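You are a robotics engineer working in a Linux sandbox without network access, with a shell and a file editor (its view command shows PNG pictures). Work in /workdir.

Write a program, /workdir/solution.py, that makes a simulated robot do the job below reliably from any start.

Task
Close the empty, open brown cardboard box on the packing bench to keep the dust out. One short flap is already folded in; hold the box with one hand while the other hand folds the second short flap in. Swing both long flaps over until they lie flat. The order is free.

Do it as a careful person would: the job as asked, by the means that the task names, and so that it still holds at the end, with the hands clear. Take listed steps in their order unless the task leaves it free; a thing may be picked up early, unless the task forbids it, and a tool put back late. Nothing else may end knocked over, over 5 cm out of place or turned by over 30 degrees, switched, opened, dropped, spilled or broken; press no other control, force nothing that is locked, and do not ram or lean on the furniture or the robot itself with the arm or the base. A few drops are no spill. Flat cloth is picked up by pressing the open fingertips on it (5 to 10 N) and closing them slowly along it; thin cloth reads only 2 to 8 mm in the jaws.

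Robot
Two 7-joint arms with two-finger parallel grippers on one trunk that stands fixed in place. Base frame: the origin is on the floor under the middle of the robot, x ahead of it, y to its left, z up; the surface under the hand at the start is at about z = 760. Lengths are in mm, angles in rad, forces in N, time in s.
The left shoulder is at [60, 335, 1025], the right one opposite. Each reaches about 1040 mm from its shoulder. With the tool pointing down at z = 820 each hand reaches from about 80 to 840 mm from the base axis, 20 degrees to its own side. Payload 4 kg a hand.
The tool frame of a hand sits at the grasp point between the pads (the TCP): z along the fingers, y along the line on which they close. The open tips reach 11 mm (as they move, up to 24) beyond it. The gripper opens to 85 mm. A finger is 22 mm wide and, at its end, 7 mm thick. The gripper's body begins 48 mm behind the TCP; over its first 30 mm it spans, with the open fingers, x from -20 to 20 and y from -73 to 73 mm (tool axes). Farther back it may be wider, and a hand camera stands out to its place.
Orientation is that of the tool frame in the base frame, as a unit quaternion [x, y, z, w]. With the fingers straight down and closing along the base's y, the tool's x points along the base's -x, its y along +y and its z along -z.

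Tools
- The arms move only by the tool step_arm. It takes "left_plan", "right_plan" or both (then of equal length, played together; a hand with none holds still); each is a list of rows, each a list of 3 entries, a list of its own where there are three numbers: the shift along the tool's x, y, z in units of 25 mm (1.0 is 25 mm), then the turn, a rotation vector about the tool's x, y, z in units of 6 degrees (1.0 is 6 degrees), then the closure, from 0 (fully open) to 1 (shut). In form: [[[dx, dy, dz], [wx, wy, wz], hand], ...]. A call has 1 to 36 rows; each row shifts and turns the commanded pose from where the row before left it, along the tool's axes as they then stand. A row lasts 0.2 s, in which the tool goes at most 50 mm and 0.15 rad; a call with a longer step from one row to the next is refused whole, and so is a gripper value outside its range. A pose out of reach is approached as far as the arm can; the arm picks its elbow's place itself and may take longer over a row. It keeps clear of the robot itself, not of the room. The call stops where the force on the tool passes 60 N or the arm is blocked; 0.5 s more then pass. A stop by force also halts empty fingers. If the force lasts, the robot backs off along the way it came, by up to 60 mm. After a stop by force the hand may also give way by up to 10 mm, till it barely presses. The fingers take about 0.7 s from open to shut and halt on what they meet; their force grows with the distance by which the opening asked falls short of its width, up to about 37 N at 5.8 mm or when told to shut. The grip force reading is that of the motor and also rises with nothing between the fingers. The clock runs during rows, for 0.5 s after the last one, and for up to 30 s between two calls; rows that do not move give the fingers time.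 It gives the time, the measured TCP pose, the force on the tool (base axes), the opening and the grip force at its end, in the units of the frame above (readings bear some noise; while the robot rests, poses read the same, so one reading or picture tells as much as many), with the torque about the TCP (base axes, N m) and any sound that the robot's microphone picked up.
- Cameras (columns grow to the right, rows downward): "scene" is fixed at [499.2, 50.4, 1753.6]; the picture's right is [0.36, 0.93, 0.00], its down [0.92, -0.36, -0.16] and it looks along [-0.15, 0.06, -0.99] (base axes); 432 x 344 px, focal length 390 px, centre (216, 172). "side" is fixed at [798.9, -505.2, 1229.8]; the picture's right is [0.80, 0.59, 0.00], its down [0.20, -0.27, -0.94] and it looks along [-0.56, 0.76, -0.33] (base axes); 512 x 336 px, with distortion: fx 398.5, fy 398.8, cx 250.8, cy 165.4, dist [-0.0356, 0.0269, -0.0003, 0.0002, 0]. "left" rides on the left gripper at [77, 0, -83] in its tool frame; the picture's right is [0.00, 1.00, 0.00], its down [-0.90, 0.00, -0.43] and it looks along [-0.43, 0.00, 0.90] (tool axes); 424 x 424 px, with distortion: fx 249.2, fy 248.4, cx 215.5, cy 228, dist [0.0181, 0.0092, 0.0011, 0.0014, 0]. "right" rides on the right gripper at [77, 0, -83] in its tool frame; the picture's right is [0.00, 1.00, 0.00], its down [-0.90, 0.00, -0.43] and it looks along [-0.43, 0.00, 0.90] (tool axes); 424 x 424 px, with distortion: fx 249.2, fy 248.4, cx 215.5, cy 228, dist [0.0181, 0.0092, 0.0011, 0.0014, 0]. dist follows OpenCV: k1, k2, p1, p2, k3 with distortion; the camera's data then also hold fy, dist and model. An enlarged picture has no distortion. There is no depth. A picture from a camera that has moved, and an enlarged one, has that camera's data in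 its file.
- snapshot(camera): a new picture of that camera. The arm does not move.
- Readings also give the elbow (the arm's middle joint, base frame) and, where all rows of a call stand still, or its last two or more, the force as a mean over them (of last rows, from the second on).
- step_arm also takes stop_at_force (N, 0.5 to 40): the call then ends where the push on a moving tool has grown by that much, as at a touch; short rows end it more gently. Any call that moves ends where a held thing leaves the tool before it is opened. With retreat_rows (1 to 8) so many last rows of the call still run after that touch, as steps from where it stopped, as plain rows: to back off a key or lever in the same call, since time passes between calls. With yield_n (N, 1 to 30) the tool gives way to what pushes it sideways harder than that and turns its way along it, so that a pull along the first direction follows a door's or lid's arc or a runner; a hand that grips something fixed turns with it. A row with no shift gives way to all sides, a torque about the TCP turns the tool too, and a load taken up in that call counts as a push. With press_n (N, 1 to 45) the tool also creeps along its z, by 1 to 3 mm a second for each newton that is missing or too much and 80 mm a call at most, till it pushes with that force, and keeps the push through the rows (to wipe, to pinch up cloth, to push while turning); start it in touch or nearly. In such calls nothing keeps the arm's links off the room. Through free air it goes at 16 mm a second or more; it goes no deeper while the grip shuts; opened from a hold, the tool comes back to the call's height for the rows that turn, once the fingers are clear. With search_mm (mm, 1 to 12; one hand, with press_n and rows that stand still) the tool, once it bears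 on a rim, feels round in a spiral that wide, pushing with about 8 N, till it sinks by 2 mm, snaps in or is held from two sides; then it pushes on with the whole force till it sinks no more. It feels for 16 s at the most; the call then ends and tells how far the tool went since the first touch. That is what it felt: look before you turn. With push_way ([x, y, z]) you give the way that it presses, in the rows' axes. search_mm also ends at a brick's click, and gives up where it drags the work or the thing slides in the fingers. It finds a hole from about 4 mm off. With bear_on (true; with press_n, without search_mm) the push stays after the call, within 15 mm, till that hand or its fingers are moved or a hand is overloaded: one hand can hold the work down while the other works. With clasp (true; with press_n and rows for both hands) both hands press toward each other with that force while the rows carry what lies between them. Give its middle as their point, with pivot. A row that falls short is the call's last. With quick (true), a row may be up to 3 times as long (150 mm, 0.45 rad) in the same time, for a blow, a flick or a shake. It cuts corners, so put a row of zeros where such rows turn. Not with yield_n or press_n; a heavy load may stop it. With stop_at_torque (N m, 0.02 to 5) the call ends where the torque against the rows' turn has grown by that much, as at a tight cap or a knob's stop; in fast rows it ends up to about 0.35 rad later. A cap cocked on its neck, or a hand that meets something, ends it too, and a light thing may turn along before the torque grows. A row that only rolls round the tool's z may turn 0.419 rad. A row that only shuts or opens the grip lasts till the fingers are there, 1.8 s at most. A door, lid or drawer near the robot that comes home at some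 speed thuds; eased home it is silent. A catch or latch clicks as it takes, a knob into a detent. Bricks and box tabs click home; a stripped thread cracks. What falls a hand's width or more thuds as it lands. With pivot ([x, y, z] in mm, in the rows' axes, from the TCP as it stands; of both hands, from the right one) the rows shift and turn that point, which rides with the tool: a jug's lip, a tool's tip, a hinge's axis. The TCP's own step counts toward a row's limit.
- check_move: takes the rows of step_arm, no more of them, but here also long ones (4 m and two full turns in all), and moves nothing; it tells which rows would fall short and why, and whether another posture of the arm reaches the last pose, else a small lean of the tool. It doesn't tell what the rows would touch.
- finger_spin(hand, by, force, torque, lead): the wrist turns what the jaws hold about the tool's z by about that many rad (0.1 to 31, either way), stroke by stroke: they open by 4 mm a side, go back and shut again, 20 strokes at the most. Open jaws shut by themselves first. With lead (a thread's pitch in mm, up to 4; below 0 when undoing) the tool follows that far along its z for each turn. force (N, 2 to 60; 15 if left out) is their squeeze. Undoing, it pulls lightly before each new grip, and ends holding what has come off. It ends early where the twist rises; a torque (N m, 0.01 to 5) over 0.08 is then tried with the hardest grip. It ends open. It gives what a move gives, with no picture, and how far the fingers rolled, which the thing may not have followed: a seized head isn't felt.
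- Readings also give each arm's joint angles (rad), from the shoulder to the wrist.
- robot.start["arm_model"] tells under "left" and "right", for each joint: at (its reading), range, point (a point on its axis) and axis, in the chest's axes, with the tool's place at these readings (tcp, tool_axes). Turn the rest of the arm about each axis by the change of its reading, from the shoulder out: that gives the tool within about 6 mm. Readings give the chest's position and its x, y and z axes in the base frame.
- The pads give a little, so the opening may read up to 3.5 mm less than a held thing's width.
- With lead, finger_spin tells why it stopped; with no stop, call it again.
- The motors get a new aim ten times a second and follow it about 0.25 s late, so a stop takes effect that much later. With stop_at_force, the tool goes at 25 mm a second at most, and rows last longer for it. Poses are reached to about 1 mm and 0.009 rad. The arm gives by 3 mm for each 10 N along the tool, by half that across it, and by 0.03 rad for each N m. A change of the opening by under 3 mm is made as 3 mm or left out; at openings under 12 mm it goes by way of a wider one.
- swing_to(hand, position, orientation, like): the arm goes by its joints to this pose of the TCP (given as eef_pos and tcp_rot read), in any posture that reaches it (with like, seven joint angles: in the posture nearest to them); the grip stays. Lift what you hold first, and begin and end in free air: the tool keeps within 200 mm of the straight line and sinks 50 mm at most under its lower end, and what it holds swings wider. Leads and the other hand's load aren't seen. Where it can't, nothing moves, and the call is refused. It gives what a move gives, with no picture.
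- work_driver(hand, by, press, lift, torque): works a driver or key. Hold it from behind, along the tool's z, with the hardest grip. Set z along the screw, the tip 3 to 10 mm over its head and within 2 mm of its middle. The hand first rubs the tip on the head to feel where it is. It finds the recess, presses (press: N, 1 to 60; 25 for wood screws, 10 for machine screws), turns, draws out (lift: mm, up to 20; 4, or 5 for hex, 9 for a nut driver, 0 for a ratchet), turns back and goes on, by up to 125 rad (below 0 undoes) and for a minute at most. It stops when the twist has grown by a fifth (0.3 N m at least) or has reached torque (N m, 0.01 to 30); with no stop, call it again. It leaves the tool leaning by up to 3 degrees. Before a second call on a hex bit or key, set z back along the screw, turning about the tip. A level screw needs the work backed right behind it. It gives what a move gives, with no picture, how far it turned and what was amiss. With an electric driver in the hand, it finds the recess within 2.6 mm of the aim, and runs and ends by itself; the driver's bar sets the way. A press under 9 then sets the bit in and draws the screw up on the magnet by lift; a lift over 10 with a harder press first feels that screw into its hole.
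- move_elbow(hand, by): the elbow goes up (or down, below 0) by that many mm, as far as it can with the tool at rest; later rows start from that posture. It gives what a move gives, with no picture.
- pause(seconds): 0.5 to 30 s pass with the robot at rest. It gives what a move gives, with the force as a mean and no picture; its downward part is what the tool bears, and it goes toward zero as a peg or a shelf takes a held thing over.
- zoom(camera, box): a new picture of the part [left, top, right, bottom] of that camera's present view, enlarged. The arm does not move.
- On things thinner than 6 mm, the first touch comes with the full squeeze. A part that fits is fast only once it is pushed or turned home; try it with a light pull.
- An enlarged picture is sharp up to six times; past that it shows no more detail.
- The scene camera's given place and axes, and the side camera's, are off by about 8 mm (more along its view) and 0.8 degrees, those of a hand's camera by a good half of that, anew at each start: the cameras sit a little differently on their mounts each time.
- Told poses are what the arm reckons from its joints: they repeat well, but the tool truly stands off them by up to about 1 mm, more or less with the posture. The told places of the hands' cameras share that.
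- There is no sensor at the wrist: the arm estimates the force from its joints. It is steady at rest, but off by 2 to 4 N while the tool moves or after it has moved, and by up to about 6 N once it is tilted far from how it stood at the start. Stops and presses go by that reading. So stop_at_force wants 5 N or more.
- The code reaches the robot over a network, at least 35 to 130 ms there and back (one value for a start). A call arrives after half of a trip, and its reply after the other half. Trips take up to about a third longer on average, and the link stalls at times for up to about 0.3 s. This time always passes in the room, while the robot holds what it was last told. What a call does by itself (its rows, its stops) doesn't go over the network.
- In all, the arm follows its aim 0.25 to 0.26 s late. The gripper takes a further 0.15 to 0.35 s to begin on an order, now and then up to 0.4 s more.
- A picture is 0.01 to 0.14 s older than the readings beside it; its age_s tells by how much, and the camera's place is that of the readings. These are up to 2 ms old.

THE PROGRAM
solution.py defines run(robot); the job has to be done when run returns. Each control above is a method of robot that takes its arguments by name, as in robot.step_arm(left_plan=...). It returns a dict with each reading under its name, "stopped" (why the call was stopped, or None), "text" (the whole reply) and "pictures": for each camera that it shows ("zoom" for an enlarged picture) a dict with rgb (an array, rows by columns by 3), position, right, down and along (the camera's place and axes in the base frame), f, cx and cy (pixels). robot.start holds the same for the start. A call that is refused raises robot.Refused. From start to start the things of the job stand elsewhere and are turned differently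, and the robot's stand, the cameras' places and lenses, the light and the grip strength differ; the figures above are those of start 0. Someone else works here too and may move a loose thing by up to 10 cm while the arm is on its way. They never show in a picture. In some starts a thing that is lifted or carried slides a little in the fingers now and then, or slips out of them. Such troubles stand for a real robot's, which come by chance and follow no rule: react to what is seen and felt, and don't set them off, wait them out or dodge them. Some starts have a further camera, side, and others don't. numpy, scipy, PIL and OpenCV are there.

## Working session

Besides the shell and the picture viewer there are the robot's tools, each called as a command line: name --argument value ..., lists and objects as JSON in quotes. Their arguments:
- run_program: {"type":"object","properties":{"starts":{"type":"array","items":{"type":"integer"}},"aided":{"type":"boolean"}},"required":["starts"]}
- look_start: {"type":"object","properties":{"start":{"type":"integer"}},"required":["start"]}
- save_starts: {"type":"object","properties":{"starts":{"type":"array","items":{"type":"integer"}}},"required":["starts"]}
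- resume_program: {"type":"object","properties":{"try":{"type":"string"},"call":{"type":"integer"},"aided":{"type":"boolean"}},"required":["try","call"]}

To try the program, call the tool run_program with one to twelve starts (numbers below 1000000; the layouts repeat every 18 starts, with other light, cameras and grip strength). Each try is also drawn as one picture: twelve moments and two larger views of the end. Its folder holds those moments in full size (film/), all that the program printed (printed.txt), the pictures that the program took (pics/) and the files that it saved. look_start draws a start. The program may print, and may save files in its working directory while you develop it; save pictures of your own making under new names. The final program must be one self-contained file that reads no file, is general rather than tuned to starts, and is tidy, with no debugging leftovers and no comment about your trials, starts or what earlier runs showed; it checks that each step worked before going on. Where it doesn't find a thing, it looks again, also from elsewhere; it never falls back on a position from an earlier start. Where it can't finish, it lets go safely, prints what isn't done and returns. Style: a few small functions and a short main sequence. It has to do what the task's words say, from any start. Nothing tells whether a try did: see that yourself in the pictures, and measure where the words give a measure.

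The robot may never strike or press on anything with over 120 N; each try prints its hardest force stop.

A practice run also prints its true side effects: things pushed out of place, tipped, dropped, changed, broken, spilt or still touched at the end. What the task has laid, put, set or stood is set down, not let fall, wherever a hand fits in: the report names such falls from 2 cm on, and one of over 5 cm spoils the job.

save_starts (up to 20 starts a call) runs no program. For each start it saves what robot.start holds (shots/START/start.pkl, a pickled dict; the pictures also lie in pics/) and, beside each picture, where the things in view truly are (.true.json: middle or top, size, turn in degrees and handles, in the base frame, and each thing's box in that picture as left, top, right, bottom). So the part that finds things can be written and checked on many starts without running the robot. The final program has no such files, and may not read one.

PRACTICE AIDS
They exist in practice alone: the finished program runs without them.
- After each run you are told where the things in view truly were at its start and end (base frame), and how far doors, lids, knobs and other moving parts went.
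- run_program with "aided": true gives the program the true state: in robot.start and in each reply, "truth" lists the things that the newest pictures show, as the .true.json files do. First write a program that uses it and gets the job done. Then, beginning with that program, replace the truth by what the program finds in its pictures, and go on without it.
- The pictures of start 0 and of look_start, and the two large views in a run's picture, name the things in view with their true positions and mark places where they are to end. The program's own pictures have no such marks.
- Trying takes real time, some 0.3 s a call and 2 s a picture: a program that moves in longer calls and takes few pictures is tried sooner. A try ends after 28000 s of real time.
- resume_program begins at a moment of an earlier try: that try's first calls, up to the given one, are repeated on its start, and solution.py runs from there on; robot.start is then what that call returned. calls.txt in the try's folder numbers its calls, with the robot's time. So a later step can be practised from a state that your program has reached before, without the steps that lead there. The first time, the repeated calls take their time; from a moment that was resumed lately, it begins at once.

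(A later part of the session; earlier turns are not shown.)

View /workdir/pics/m_scene.png

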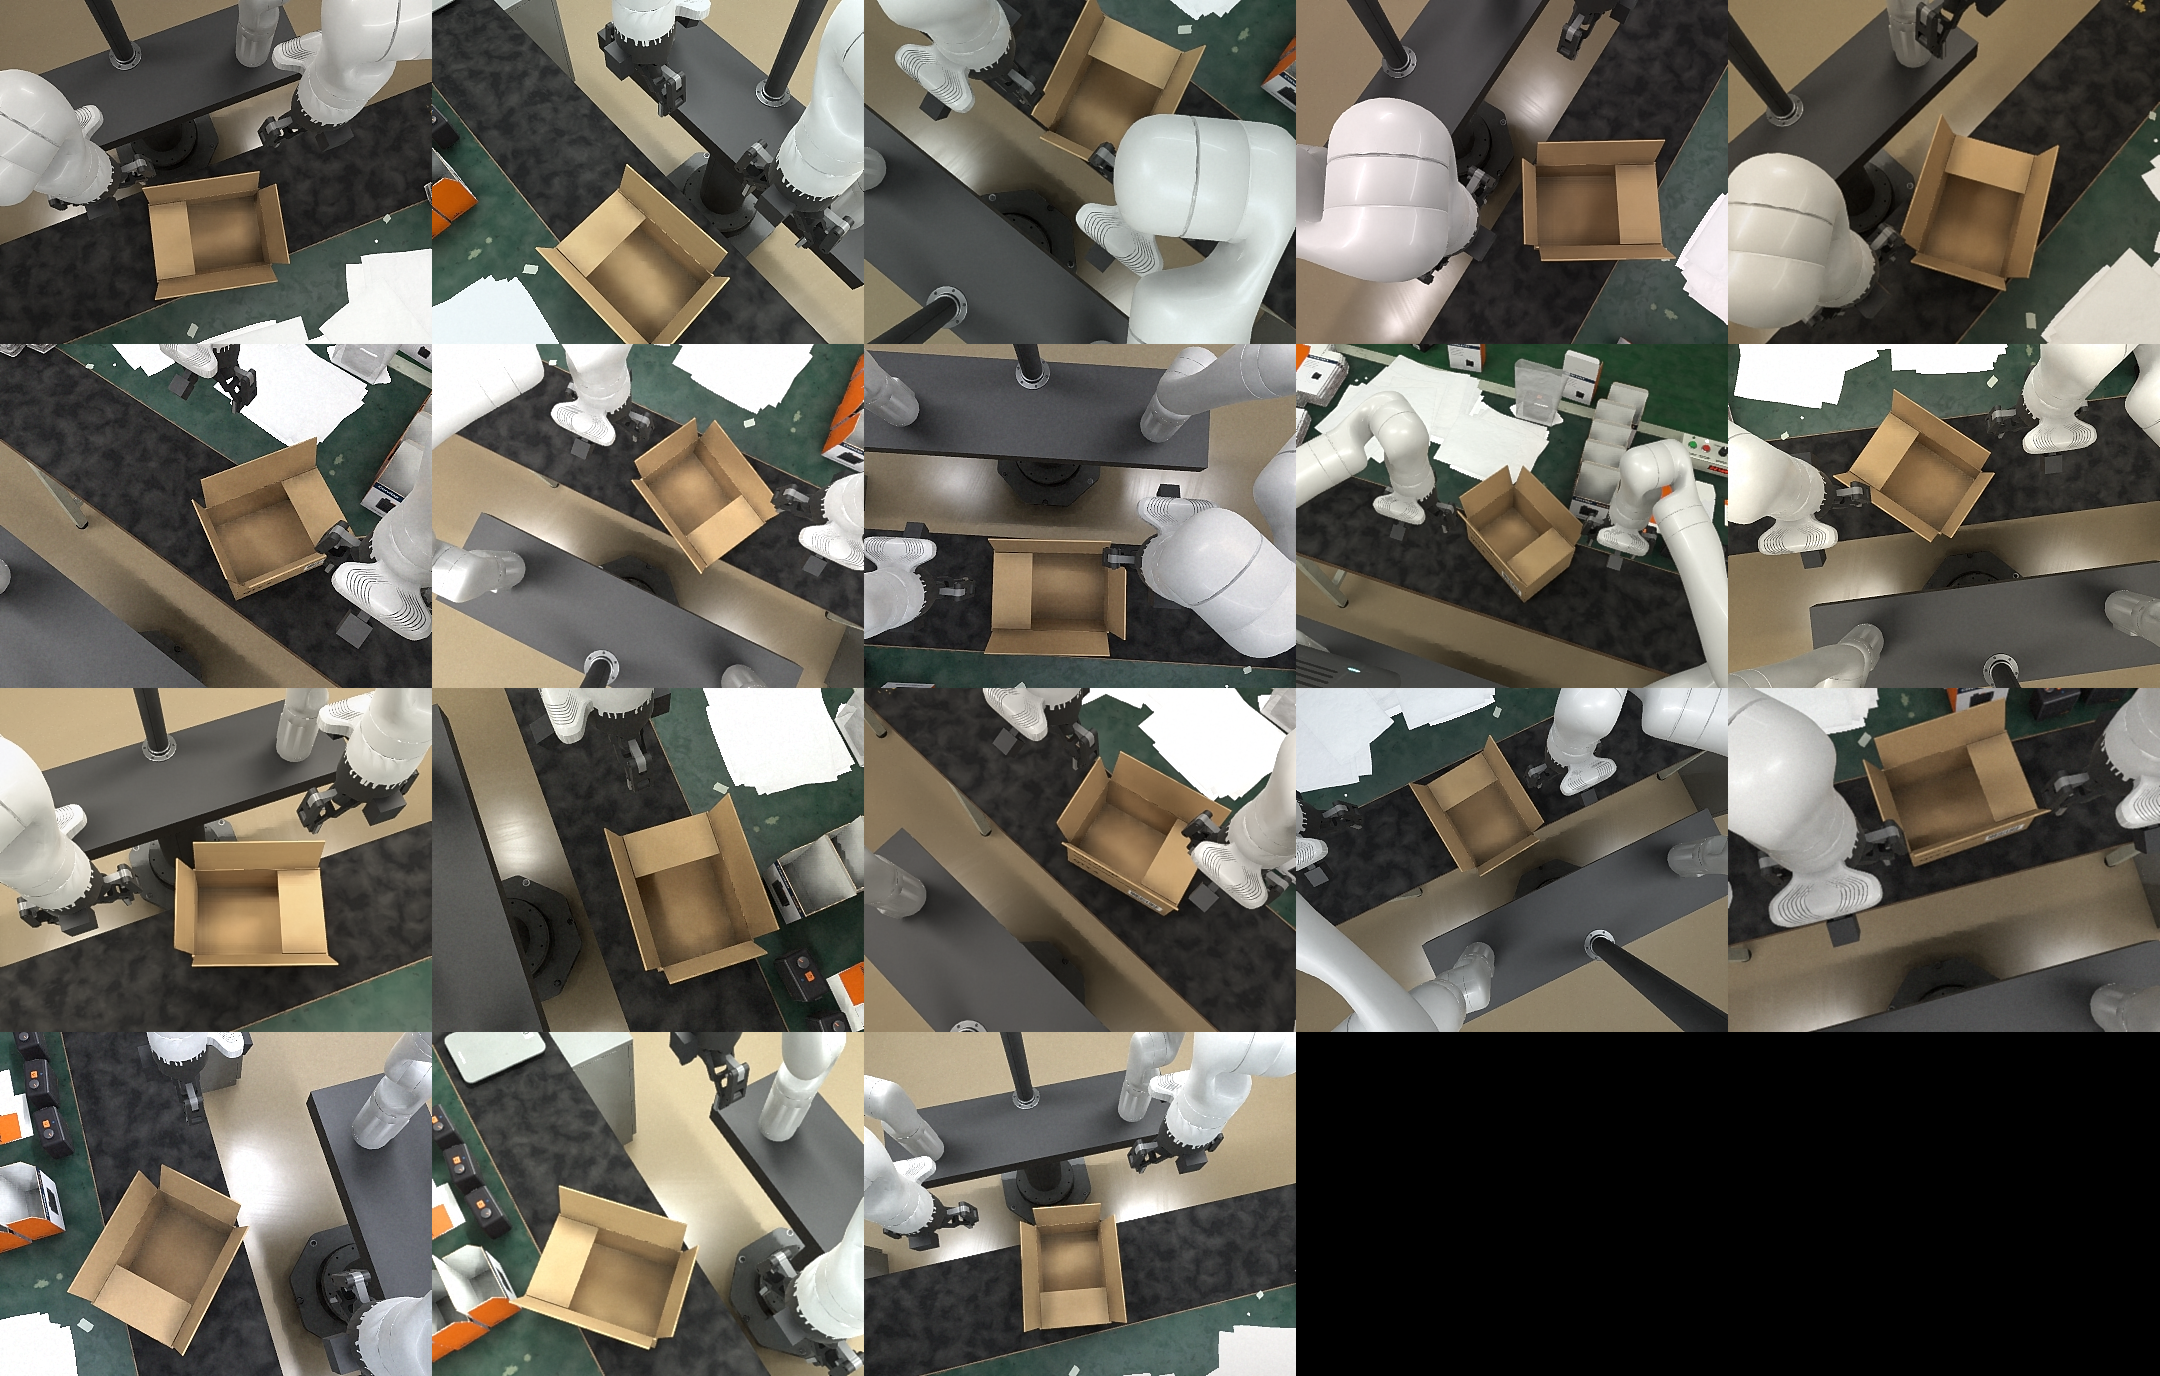

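View /workdir/pics/m_right.png

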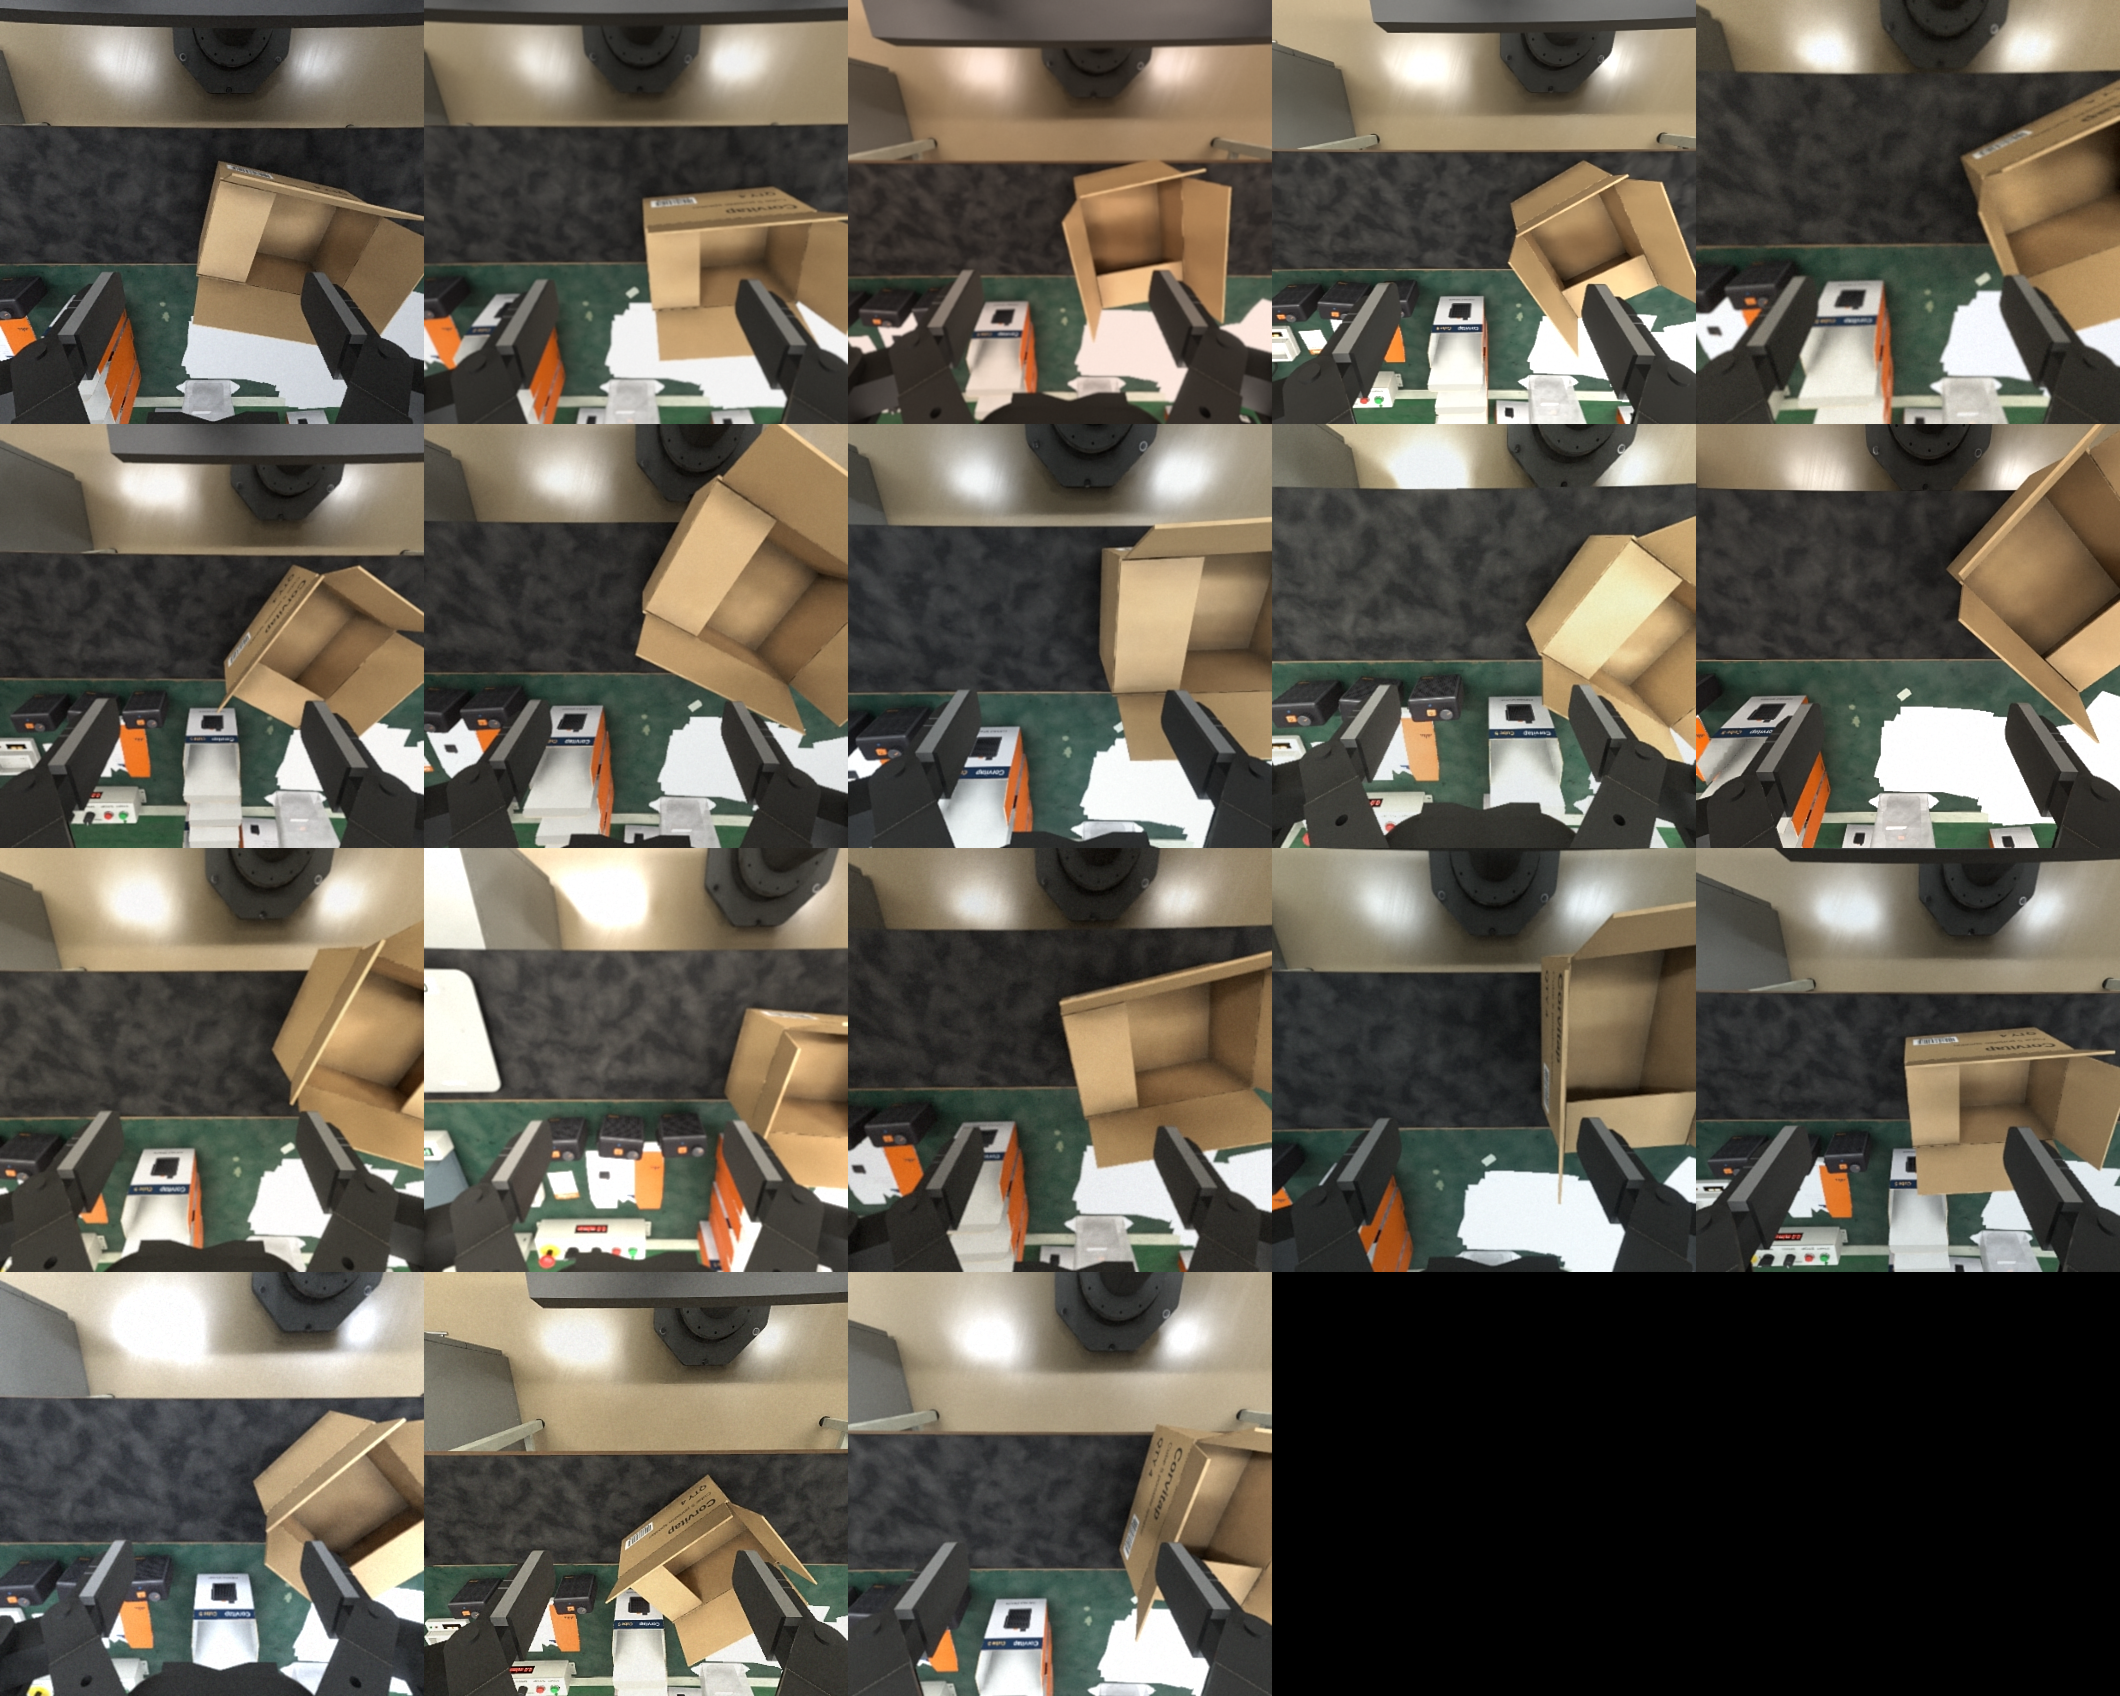

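View /workdir/pics/m_side.png

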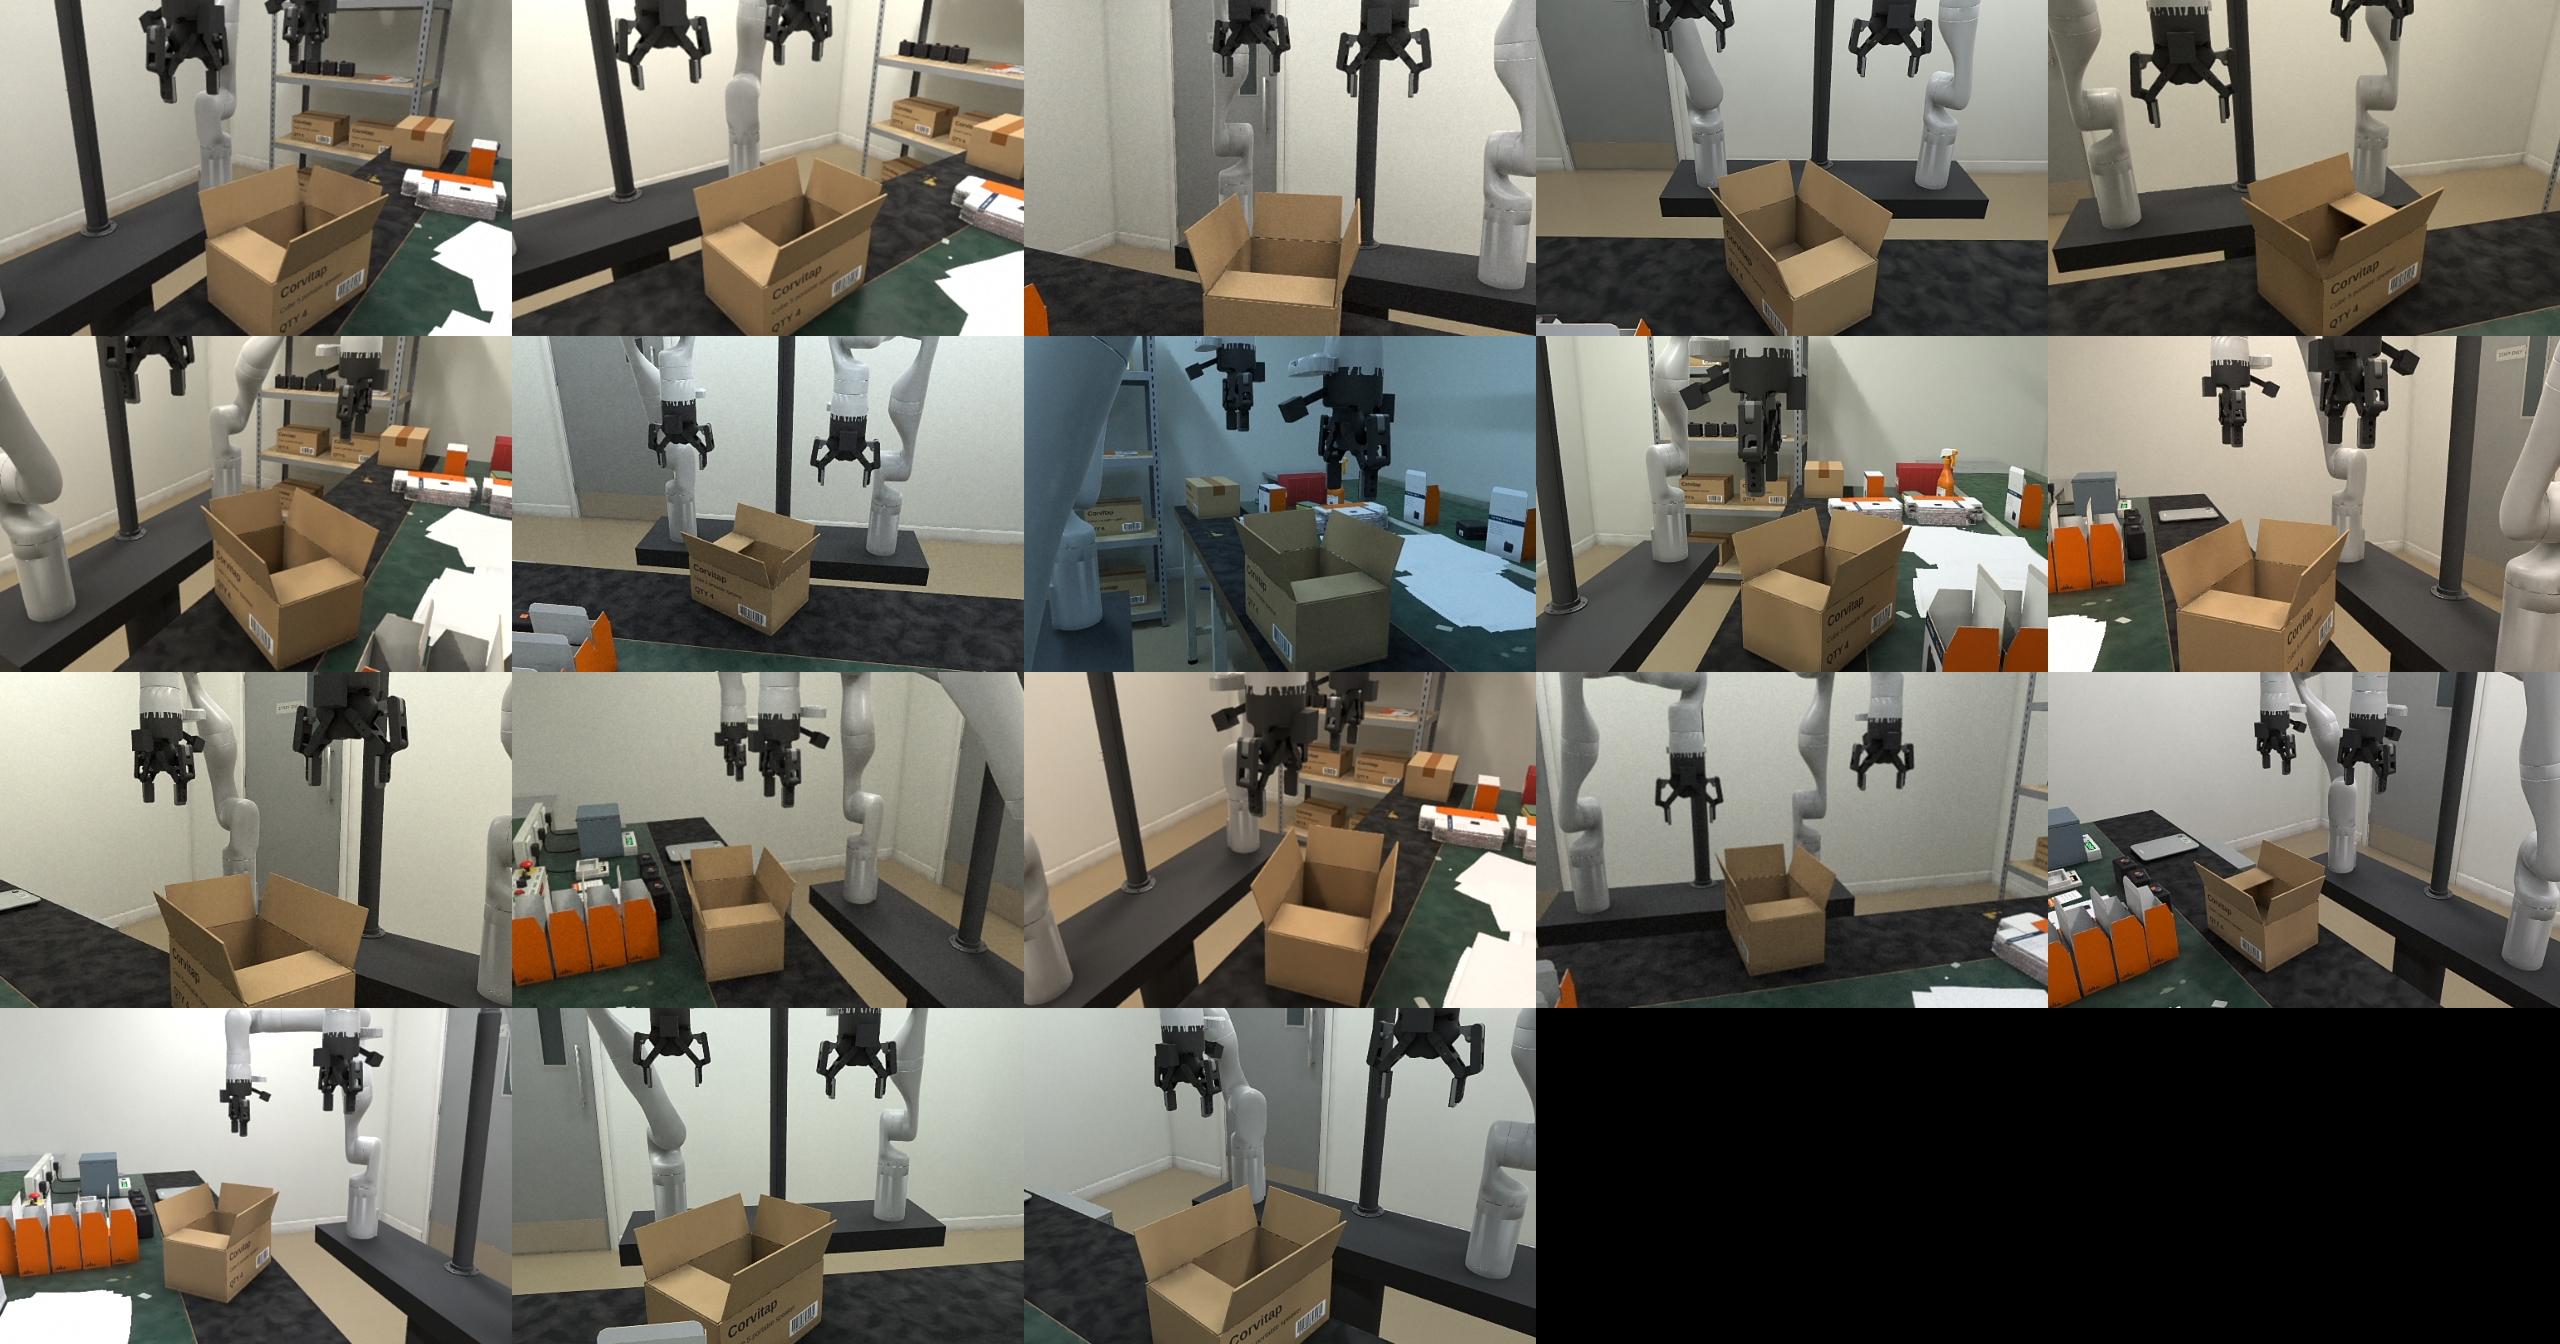

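```bash
mkdir -p /workdir/dev; cd /workdir/dev; cat > lib0.py <<'EOF'
import numpy as np, time, pickle
from scipy.spatial.transform import Rotation as Rot
HANDS=('left','right')
UP=np.array([0,0,1.])
class Rig:
    def __init__(s,robot):
        s.r=robot; s.last=robot.start; s.grip={h:0. for h in HANDS}; s.truth=robot.start.get('truth')
    def pose(s,h):
        return np.array(s.last[h+'_eef_pos'],float),Rot.from_quat(s.last[h+'_tcp_rot'])
    def rows(s,h,way,step=40,turn=0.13):
        p,R=s.pose(h); out=[]
        for q,Q in way:
            w=(R.inv()*Q).as_rotvec(); d=np.asarray(q,float)-p
            n=int(max(1,np.ceil(np.linalg.norm(d)/step),np.ceil(np.linalg.norm(w)/turn)))
            for i in range(n):
                out.append([(R.inv().apply(d/n)/25).tolist(),(w/n/np.radians(6)).tolist(),s.grip[h]])
                R=R*Rot.from_rotvec(w/n)
            p=np.asarray(q,float)
        return out
    def go(s,ways,step=40,**kw):
        plans={h:s.rows(h,w,step) for h,w in ways.items()}
        n=max(map(len,plans.values()))
        for h in plans: plans[h]+=[[[0,0,0],[0,0,0],s.grip[h]]]*(n-len(plans[h]))
        for i in range(0,n,36):
            s.take(s.r.step_arm(**{h+'_plan':p[i:i+36] for h,p in plans.items()},**kw))
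            if s.last['stopped']: print('STOP',s.last['stopped']); break
        return s.last
    def take(s,r):
        s.last={**s.last,**r}
        if r.get('truth') is not None: s.truth=r['truth']
        return r
    def things(s):
        t=s.truth
        if isinstance(t,dict): t=t.get('things',t)
        return {x['name']:x for x in t if 'master' in x['name']}
    def box(s):
        T=s.things(); b=T['master carton']
        a=T['right flap of the master carton']['pivot']; c=T['left flap of the master carton']['pivot']
        yaw=np.arctan2(a[1]-c[1],a[0]-c[0])
        return np.array([b['centre'][0],b['centre'][1],0.]),Rot.from_euler('z',yaw)
    def report(s,tag,h=None):
        T=s.things(); b=T.get('master carton',{})
        print(tag,'t',s.last['time_s'],b.get('centre'),b.get('yaw'),b.get('tilt'),{k.split()[0]:v['now'] for k,v in T.items() if 'now' in v},
              *[(x[0],s.last[x+'_eef_pos'],s.last[x+'_wrist_force'],s.last[x+'_gripper_width']) for x in ([h] if h else HANDS)])
def down(yaw=0.):
    return Rot.from_euler('z',yaw)*Rot.from_quat([0,1,0,0])
EOF
cat > e1.py <<'EOF'
def run(robot):
    g=Rig(robot); c,B=g.box(); yaw=B.as_euler('zyx')[0]
    W=lambda x,y,z:c+B.apply([x,y,z])
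    Q=down((yaw+np.pi/4)%(np.pi/2)-np.pi/4)
    h='left'; g.grip[h]=1.; g.grip['right']=1.
    pr,Rr=g.pose('right')
    r=g.go({h:[(W(-190,0,1050),Q),(W(-190,0,885+55+24),Q)],'right':[(np.array([400,-300,1150.]),Rr)]})
    print(r['text']); print(r.keys(), r['pictures'].keys())
    g.report('start',h)
    half=7
    for th in [108,100,90,75,60,45,30,15,8,4,0,-5,-10,-15]:
        t=np.radians(th); r_=55
        x=-123+r_*np.cos(t)-1.5*np.sin(t)-half; z=885+r_*np.sin(t)+1.5*np.cos(t)+24
        if th>90: x=-123+82*np.cos(t)-1.5-half
        g.go({h:[(W(x,0,z),Q)]},step=10)
        g.report(f'th {th}',h)
        if th in (60,15,0,-15):
            g.go({h:[(W(x-25*np.sin(t),0,z+25*np.cos(t)),Q)]},step=10)
            g.report('   released',h)
    g.go({h:[(W(-60,0,1020),Q)]})
    g.report('off',h)
    g.take(robot.pause(seconds=5)); g.take(robot.snapshot(camera='scene'))
    g.report('later',h)
EOF
cat lib0.py e1.py > ../solution.py
```

```text
(no output)
```

run_program --starts '[0]' --aided true

```text
start 0: the program ran to its end; ended at 29 s after 22 calls; force stops 0; side effects: none; picture: runs/002_start0/film.png
truly, at the start (base frame, mm): master carton middle [486.0, 44.0, 823.0], turned -103.0 degrees; left flap of the master carton middle [516.0, 177.0, 924.0], turned to 108.0 degrees (shut 0.0, open 108.0); front flap of the master carton middle [392.0, 65.0, 927.0], turned to 108.0 degrees (shut 0.0, open 108.0); back flap of the master carton middle [580.0, 23.0, 927.0], turned to 108.0 degrees (shut 0.0, open 108.0); right flap of the master carton middle [468.0, -37.0, 885.0], turned to -0.0 degrees (shut 0.0, open 108.0)
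truly, at the end (base frame, mm): master carton middle [486.0, 44.0, 823.0], turned -103.0 degrees; left flap of the master carton middle [504.0, 124.0, 885.0], turned to -0.0 degrees (shut 0.0, open 108.0); front flap of the master carton middle [392.0, 65.0, 927.0], turned to 108.0 degrees (shut 0.0, open 108.0); back flap of the master carton middle [580.0, 22.0, 927.0], turned to 108.0 degrees (shut 0.0, open 108.0); right flap of the master carton middle [468.0, -37.0, 885.0], turned to -0.0 degrees (shut 0.0, open 108.0); scrap of tape middle [683.0, -77.0, 760.0], turned -48.0 degrees; tuck flap middle [753.0, -338.0, 952.0], turned to 12.0 degrees (shut 90.0, open 0.0); white packing bag middle [833.0, 46.0, 768.0], its own corners [[945.0, 160.0, 767.0], [746.0, 179.0, 760.0], [724.0, -60.0, 762.0], [922.0, -79.0, 769.0]], 100% lying open; white packing bag middle [831.0, 8.0, 761.0], its own corners [[950.0, -101.0, 760.0], [965.0, 98.0, 761.0], [726.0, 117.0, 760.0], [710.0, -83.0, 760.0]], 100% lying open; volume knob middle [654.0, -467.0, 850.0], turned to 60.0 degrees (shut 0.0, open 120.0); carton lid middle [755.0, -338.0, 911.0], turned to 90.0 degrees (shut 0.0, open 90.0); white packing bag middle [852.0, 5.0, 763.0], its own corners [[753.0, -122.0, 760.0], [953.0, -120.0, 761.0], [951.0, 119.0, 763.0], [751.0, 118.0, 761.0]], 100% lying open; power key middle [657.0, -494.0, 846.0], slid to -0.0 (shut 0.0, open 2.0); white packing bag middle [859.0, -6.0, 767.0], its own corners [[995.0, 80.0, 764.0], [807.0, 146.0, 763.0], [728.0, -80.0, 762.0], [916.0, -146.0, 765.0]], 100% lying open; white packing bag middle [861.0, 4.0, 765.0], its own corners [[769.0, -129.0, 762.0], [968.0, -116.0, 762.0], [954.0, 123.0, 764.0], [754.0, 111.0, 762.0]], 100%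 lying open; white packing bag middle [862.0, -17.0, 768.0], its own corners [[995.0, 71.0, 766.0], [805.0, 132.0, 765.0], [732.0, -96.0, 763.0], [922.0, -157.0, 765.0]], 100% lying open
truly, parts that move: left flap of the master carton turns from 0 (shut) to 108 (open) degrees: 108 at the start, -0 to 108 on the way, -0 at the end; front flap of the master carton turns from 0 (shut) to 108 (open) degrees: 108 at the start, 108 to 108 on the way, 108 at the end; back flap of the master carton turns from 0 (shut) to 108 (open) degrees: 108 at the start, 108 to 108 on the way, 108 at the end; right flap of the master carton turns from 0 (shut) to 108 (open) degrees: -0 at the start, -0 to -0 on the way, -0 at the end; tuck flap turns from 90 (shut) to 0 (open) degrees: 12 at the start, 12 to 12 on the way, 12 at the end; right dust flap turns from 0 (shut) to 90 (open) degrees: 90 at the start, 90 to 90 on the way, 90 at the end; volume knob turns from 0 (shut) to 120 (open) degrees: 60 at the start, 60 to 60 on the way, 60 at the end; carton lid turns from 0 (shut) to 90 (open) degrees: 90 at the start, 90 to 90 on the way, 90 at the end
0, 44.0, 823.0] -103.0 0 {'left': 58.6, 'front': 108.0, 'back': 108.0, 'right': -0.0} ('l', [508.5, 145.0, 956.3], [-0.3, 0.1, 0.9], 0.0)
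   released t 9.1 [486.0, 44.0, 823.0] -103.0 0 {'left': 58.6, 'front': 108.0, 'back': 108.0, 'right': -0.0} ('l', [513.2, 167.1, 970.0], [0.2, -1.3, 2.5], 0.0)
th 45 t 10.5 [486.0, 44.0, 823.0] -103.0 0 {'left': 45.3, 'front': 108.0, 'back': 108.0, 'right': -0.0} ('l', [506.1, 133.1, 948.4], [0.1, -0.2, 1.5], 0.0)
th 30 t 11.4 [486.0, 44.0, 823.0] -103.0 0 {'left': 31.7, 'front': 108.0, 'back': 108.0, 'right': -0.0} ('l', [504.7, 125.8, 938.0], [-0.9, 0.2, 0.8], 0.0)
th 15 t 12.4 [486.0, 44.0, 823.0] -103.0 0 {'left': 15.6, 'front': 108.0, 'back': 108.0, 'right': -0.0} ('l', [502.0, 119.0, 924.8], [-0.4, -1.2, 1.1], 0.0)
   released t 13.6 [486.0, 44.0, 823.0] -103.0 0 {'left': 15.2, 'front': 108.0, 'back': 108.0, 'right': -0.0} ('l', [504.9, 125.5, 949.2], [0.5, -0.9, 1.1], 0.0)
th 8 t 14.9 [486.0, 44.0, 823.0] -103.0 0 {'left': 7.2, 'front': 108.0, 'back': 108.0, 'right': -0.0} ('l', [502.3, 118.4, 917.4], [0.4, -0.7, 0.9], 0.0)
th 4 t 15.7 [486.0, 44.0, 823.0] -103.0 0 {'left': 3.9, 'front': 108.0, 'back': 108.0, 'right': -0.0} ('l', [502.1, 117.6, 914.1], [1.8, 0.0, 2.0], 0.0)
th 0 t 16.5 [486.0, 44.0, 823.0] -103.0 0 {'left': 0.2, 'front': 108.0, 'back': 108.0, 'right': -0.0} ('l', [503.0, 117.2, 910.8], [1.4, 0.0, 2.7], 0.0)
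   released t 17.7 [486.0, 44.0, 823.0] -103.0 0 {'left': 0.2, 'front': 108.0, 'back': 108.0, 'right': -0.0} ('l', [502.6, 116.8, 935.7], [1.4, -0.4, 0.3], 0.0)
th -5 t 19.0 [486.0, 44.0, 823.0] -103.0 0 {'left': -0.0, 'front': 108.0, 'back': 108.0, 'right': -0.0} ('l', [502.1, 117.0, 910.3], [-3.0, 1.8, 11.2], 0.0)
th -10 t 19.8 [486.0, 44.0, 823.0] -103.0 0 {'left': -0.0, 'front': 108.0, 'back': 108.0, 'right': -0.0} ('l', [502.3, 116.9, 910.0], [-8.0, 3.4, 26.8], 0.0)
th -15 t 20.8 [486.0, 44.0, 823.0] -103.0 0 {'left': -0.0, 'front': 108.0, 'back': 108.0, 'right': -0.0} ('l', [502.2, 116.9, 909.8], [-13.4, 5.0, 51.4], 0.0)
   released t 21.8 [486.0, 44.0, 823.0] -103.0 0 {'left': -0.0, 'front': 108.0, 'back': 108.0, 'right': -0.0} ('l', [502.5, 116.7, 910.0], [-9.0, 6.6, 32.7], 0.0)
off t 22.9 [486.0, 44.0, 823.0] -103.0 0 {'left': -0.0, 'front': 108.0, 'back': 108.0, 'right': -0.0} ('l', [500.0, 102.3, 1003.1], [-1.3, 0.9, 2.1], 0.0)
later t 28.5 [486.0, 44.0, 823.0] -103.0 0 {'left': -0.0, 'front': 108.0, 'back': 108.0, 'right': -0.0} ('l', [499.9, 101.9, 1003.1], [-1.6, 0.4, 2.6], 0.0)
```

```bash
cd /workdir/runs/002_start0; ls . film pics | head -60; head -c 3500 printed.txt; head -5 calls.txt | cut -c1-300
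```

```text
.:
calls.txt
film
film.png
pics
printed.txt
solution.py

film:
00_0s.png
01_6s.png
02_6s.png
03_11s.png
04_16s.png
05_16s.png
06_22s.png
07_22s.png
08_28s.png
09_29s.png
10_29s.png
11_29s.png

pics:
000_left.json
000_left.png
000_right.json
000_right.png
000_scene.json
000_scene.png
000_side.json
000_side.png
027_scene.json
027_scene.png
time_s: 2.5
left_eef_pos: [527.2, 229.5, 963.5]
left_tcp_rot: [0.111, 0.994, 0.0, -0.001]
left_wrist_force: [0.2, 0.0, 1.5]
left_torque: [0.07, -0.02, 0.0]
left_gripper_width: 0.0
left_finger_force: 27.2
left_joint angles: [-0.037, 0.504, -0.38, 1.504, 0.195, 1.171, 2.985]
left_elbow: [261.1, 343.0, 1394.1]
right_eef_pos: [400.1, -299.5, 1150.8]
right_tcp_rot: [-0.002, 1.0, 0.001, -0.002]
right_wrist_force: [-1.1, 1.0, 1.1]
right_torque: [-0.11, -0.24, 0.04]
right_gripper_width: 0.0
right_finger_force: 29.9
right_joint angles: [0.255, 0.063, 0.185, 1.459, -0.014, 1.623, 3.075]
right_elbow: [87.9, -327.9, 1445.0]
left joints allow a turn about the tool's z of: [0.873, -6.283]
right joints allow a turn about the tool's z of: [6.109, 0.0]
chest position: [0.1, -0.1, 1024.6]
chest axes: [[1.0, 0.0, 0.0], [0.0, 1.0, 0.0], [0.0, 0.0, 1.0]]
dict_keys(['stopped', 'text', 'time_s', 'left_eef_pos', 'left_tcp_rot', 'left_wrist_force', 'left_torque', 'left_gripper_width', 'left_finger_force', 'left_joint angles', 'left_elbow', 'right_eef_pos', 'right_tcp_rot', 'right_wrist_force', 'right_torque', 'right_gripper_width', 'right_finger_force', 'right_joint angles', 'right_elbow', 'chest position', 'chest axes', 'truth', 'pictures', 'arm_model', "left joints allow a turn about the tool's z of", "right joints allow a turn about the tool's z of"]) dict_keys([])
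start t 2.5 [486.0, 44.0, 823.0] -103.0 0 {'left': 108.0, 'front': 108.0, 'back': 108.0, 'right': -0.0} ('l', [527.2, 229.5, 963.5], [0.2, 0.0, 1.5], 0.0)
th 108 t 3.9 [486.0, 44.0, 823.0] -103.0 0 {'left': 103.2, 'front': 108.0, 'back': 108.0, 'right': -0.0} ('l', [520.3, 196.7, 961.5], [0.3, 0.2, 1.2], 0.0)
th 100 t 4.9 [486.0, 44.0, 823.0] -103.0 0 {'left': 95.9, 'front': 108.0, 'back': 108.0, 'right': -0.0} ('l', [518.5, 186.4, 962.9], [0.5, 0.7, 2.6], 0.0)
th 90 t 5.8 [486.0, 44.0, 823.0] -103.0 0 {'left': 84.6, 'front': 108.0, 'back': 108.0, 'right': -0.0} ('l', [514.4, 172.1, 963.9], [-0.2, 0.5, 2.0], 0.0)
th 75 t 6.8 [486.0, 44.0, 823.0] -103.0 0 {'left': 72.7, 'front': 108.0, 'back': 108.0, 'right': -0.0} ('l', [511.9, 158.5, 963.3], [-0.5, 0.9, 1.0], 0.0)
th 60 t 7.8 [486.0, 44.0, 823.0] -103.0 0 {'left': 58.6, 'front': 108.0, 'back': 108.0, 'right': -0.0} ('l', [508.5, 145.0, 956.3], [-0.3, 0.1, 0.9], 0.0)
   released t 9.1 [486.0, 44.0, 823.0] -103.0 0 {'left': 58.6, 'front': 108.0, 'back': 108.0, 'right': -0.0} ('l', [513.2, 167.1, 970.0], [0.2, -1.3, 2.5], 0.0)
th 45 t 10.5 [486.0, 44.0, 823.0] -103.0 0 {'left': 45.3, 'front': 108.0, 'back': 108.0, 'right': -0.0} ('l', [506.1, 133.1, 948.4], [0.1, -0.2, 1.5], 0.0)
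th 30 t 11.4 [486.0, 44.0, 823.0] -103.0 0 {'left': 31.7, 'front': 108.0, 'back': 108.0, 'right': -0.0} ('l', [504.7, 125.8, 938.0], [-0.9, 0.2, 0.8], 0.0)
th 15 t 12.4 [486.0, 44.0, 823.0] -103.0 0 {'left': 15.6, 'front': 108.0, 'back': 108.0, 'right': -0.0} ('l', [502.0, 119.0, 924.8], [-0.4, -1.2, 1.1], 0.0)
   released t 13.6 [486.0, 44.0, 823.0] -103.0 0 {'left': 15.2, 'front': 108.0, 'back': 108.0, 'right': -0.0} ('l', [504.9, 125.5, 949.2], [0.5, -0.9, 1.1], 0.0)
th 8 t 14.9 [486.0, 44.0, 823.0] -103.0 0 {'left': 7.2, 'front': 108.0, 'back': 108.0, 'right': -0.0} ('l', [502.3, 118.4, 917.4], [0.4, -0.7, 0.9], 0.0)
th 4 t 15.7 [486.0, 44.0, 823.0] -103.0 0 {'left': 3.9, 'front': 108.0, 'back': 108.0, 'right': -0.0} ('l', [502.1, 117.6, 914.1], [1.8, 0.0, 2.0], 0.0)
th 0 t 16.5 [486.0, 44.0, 823.0] -103.0 0 {'left': 0.2, 'front': 108.0, 'back': 108.0, 'right': -0.0} ('1 2.5 s step_arm
2 3.9 s step_arm
3 4.9 s step_arm
4 5.8 s step_arm
5 6.8 s step_arm
```

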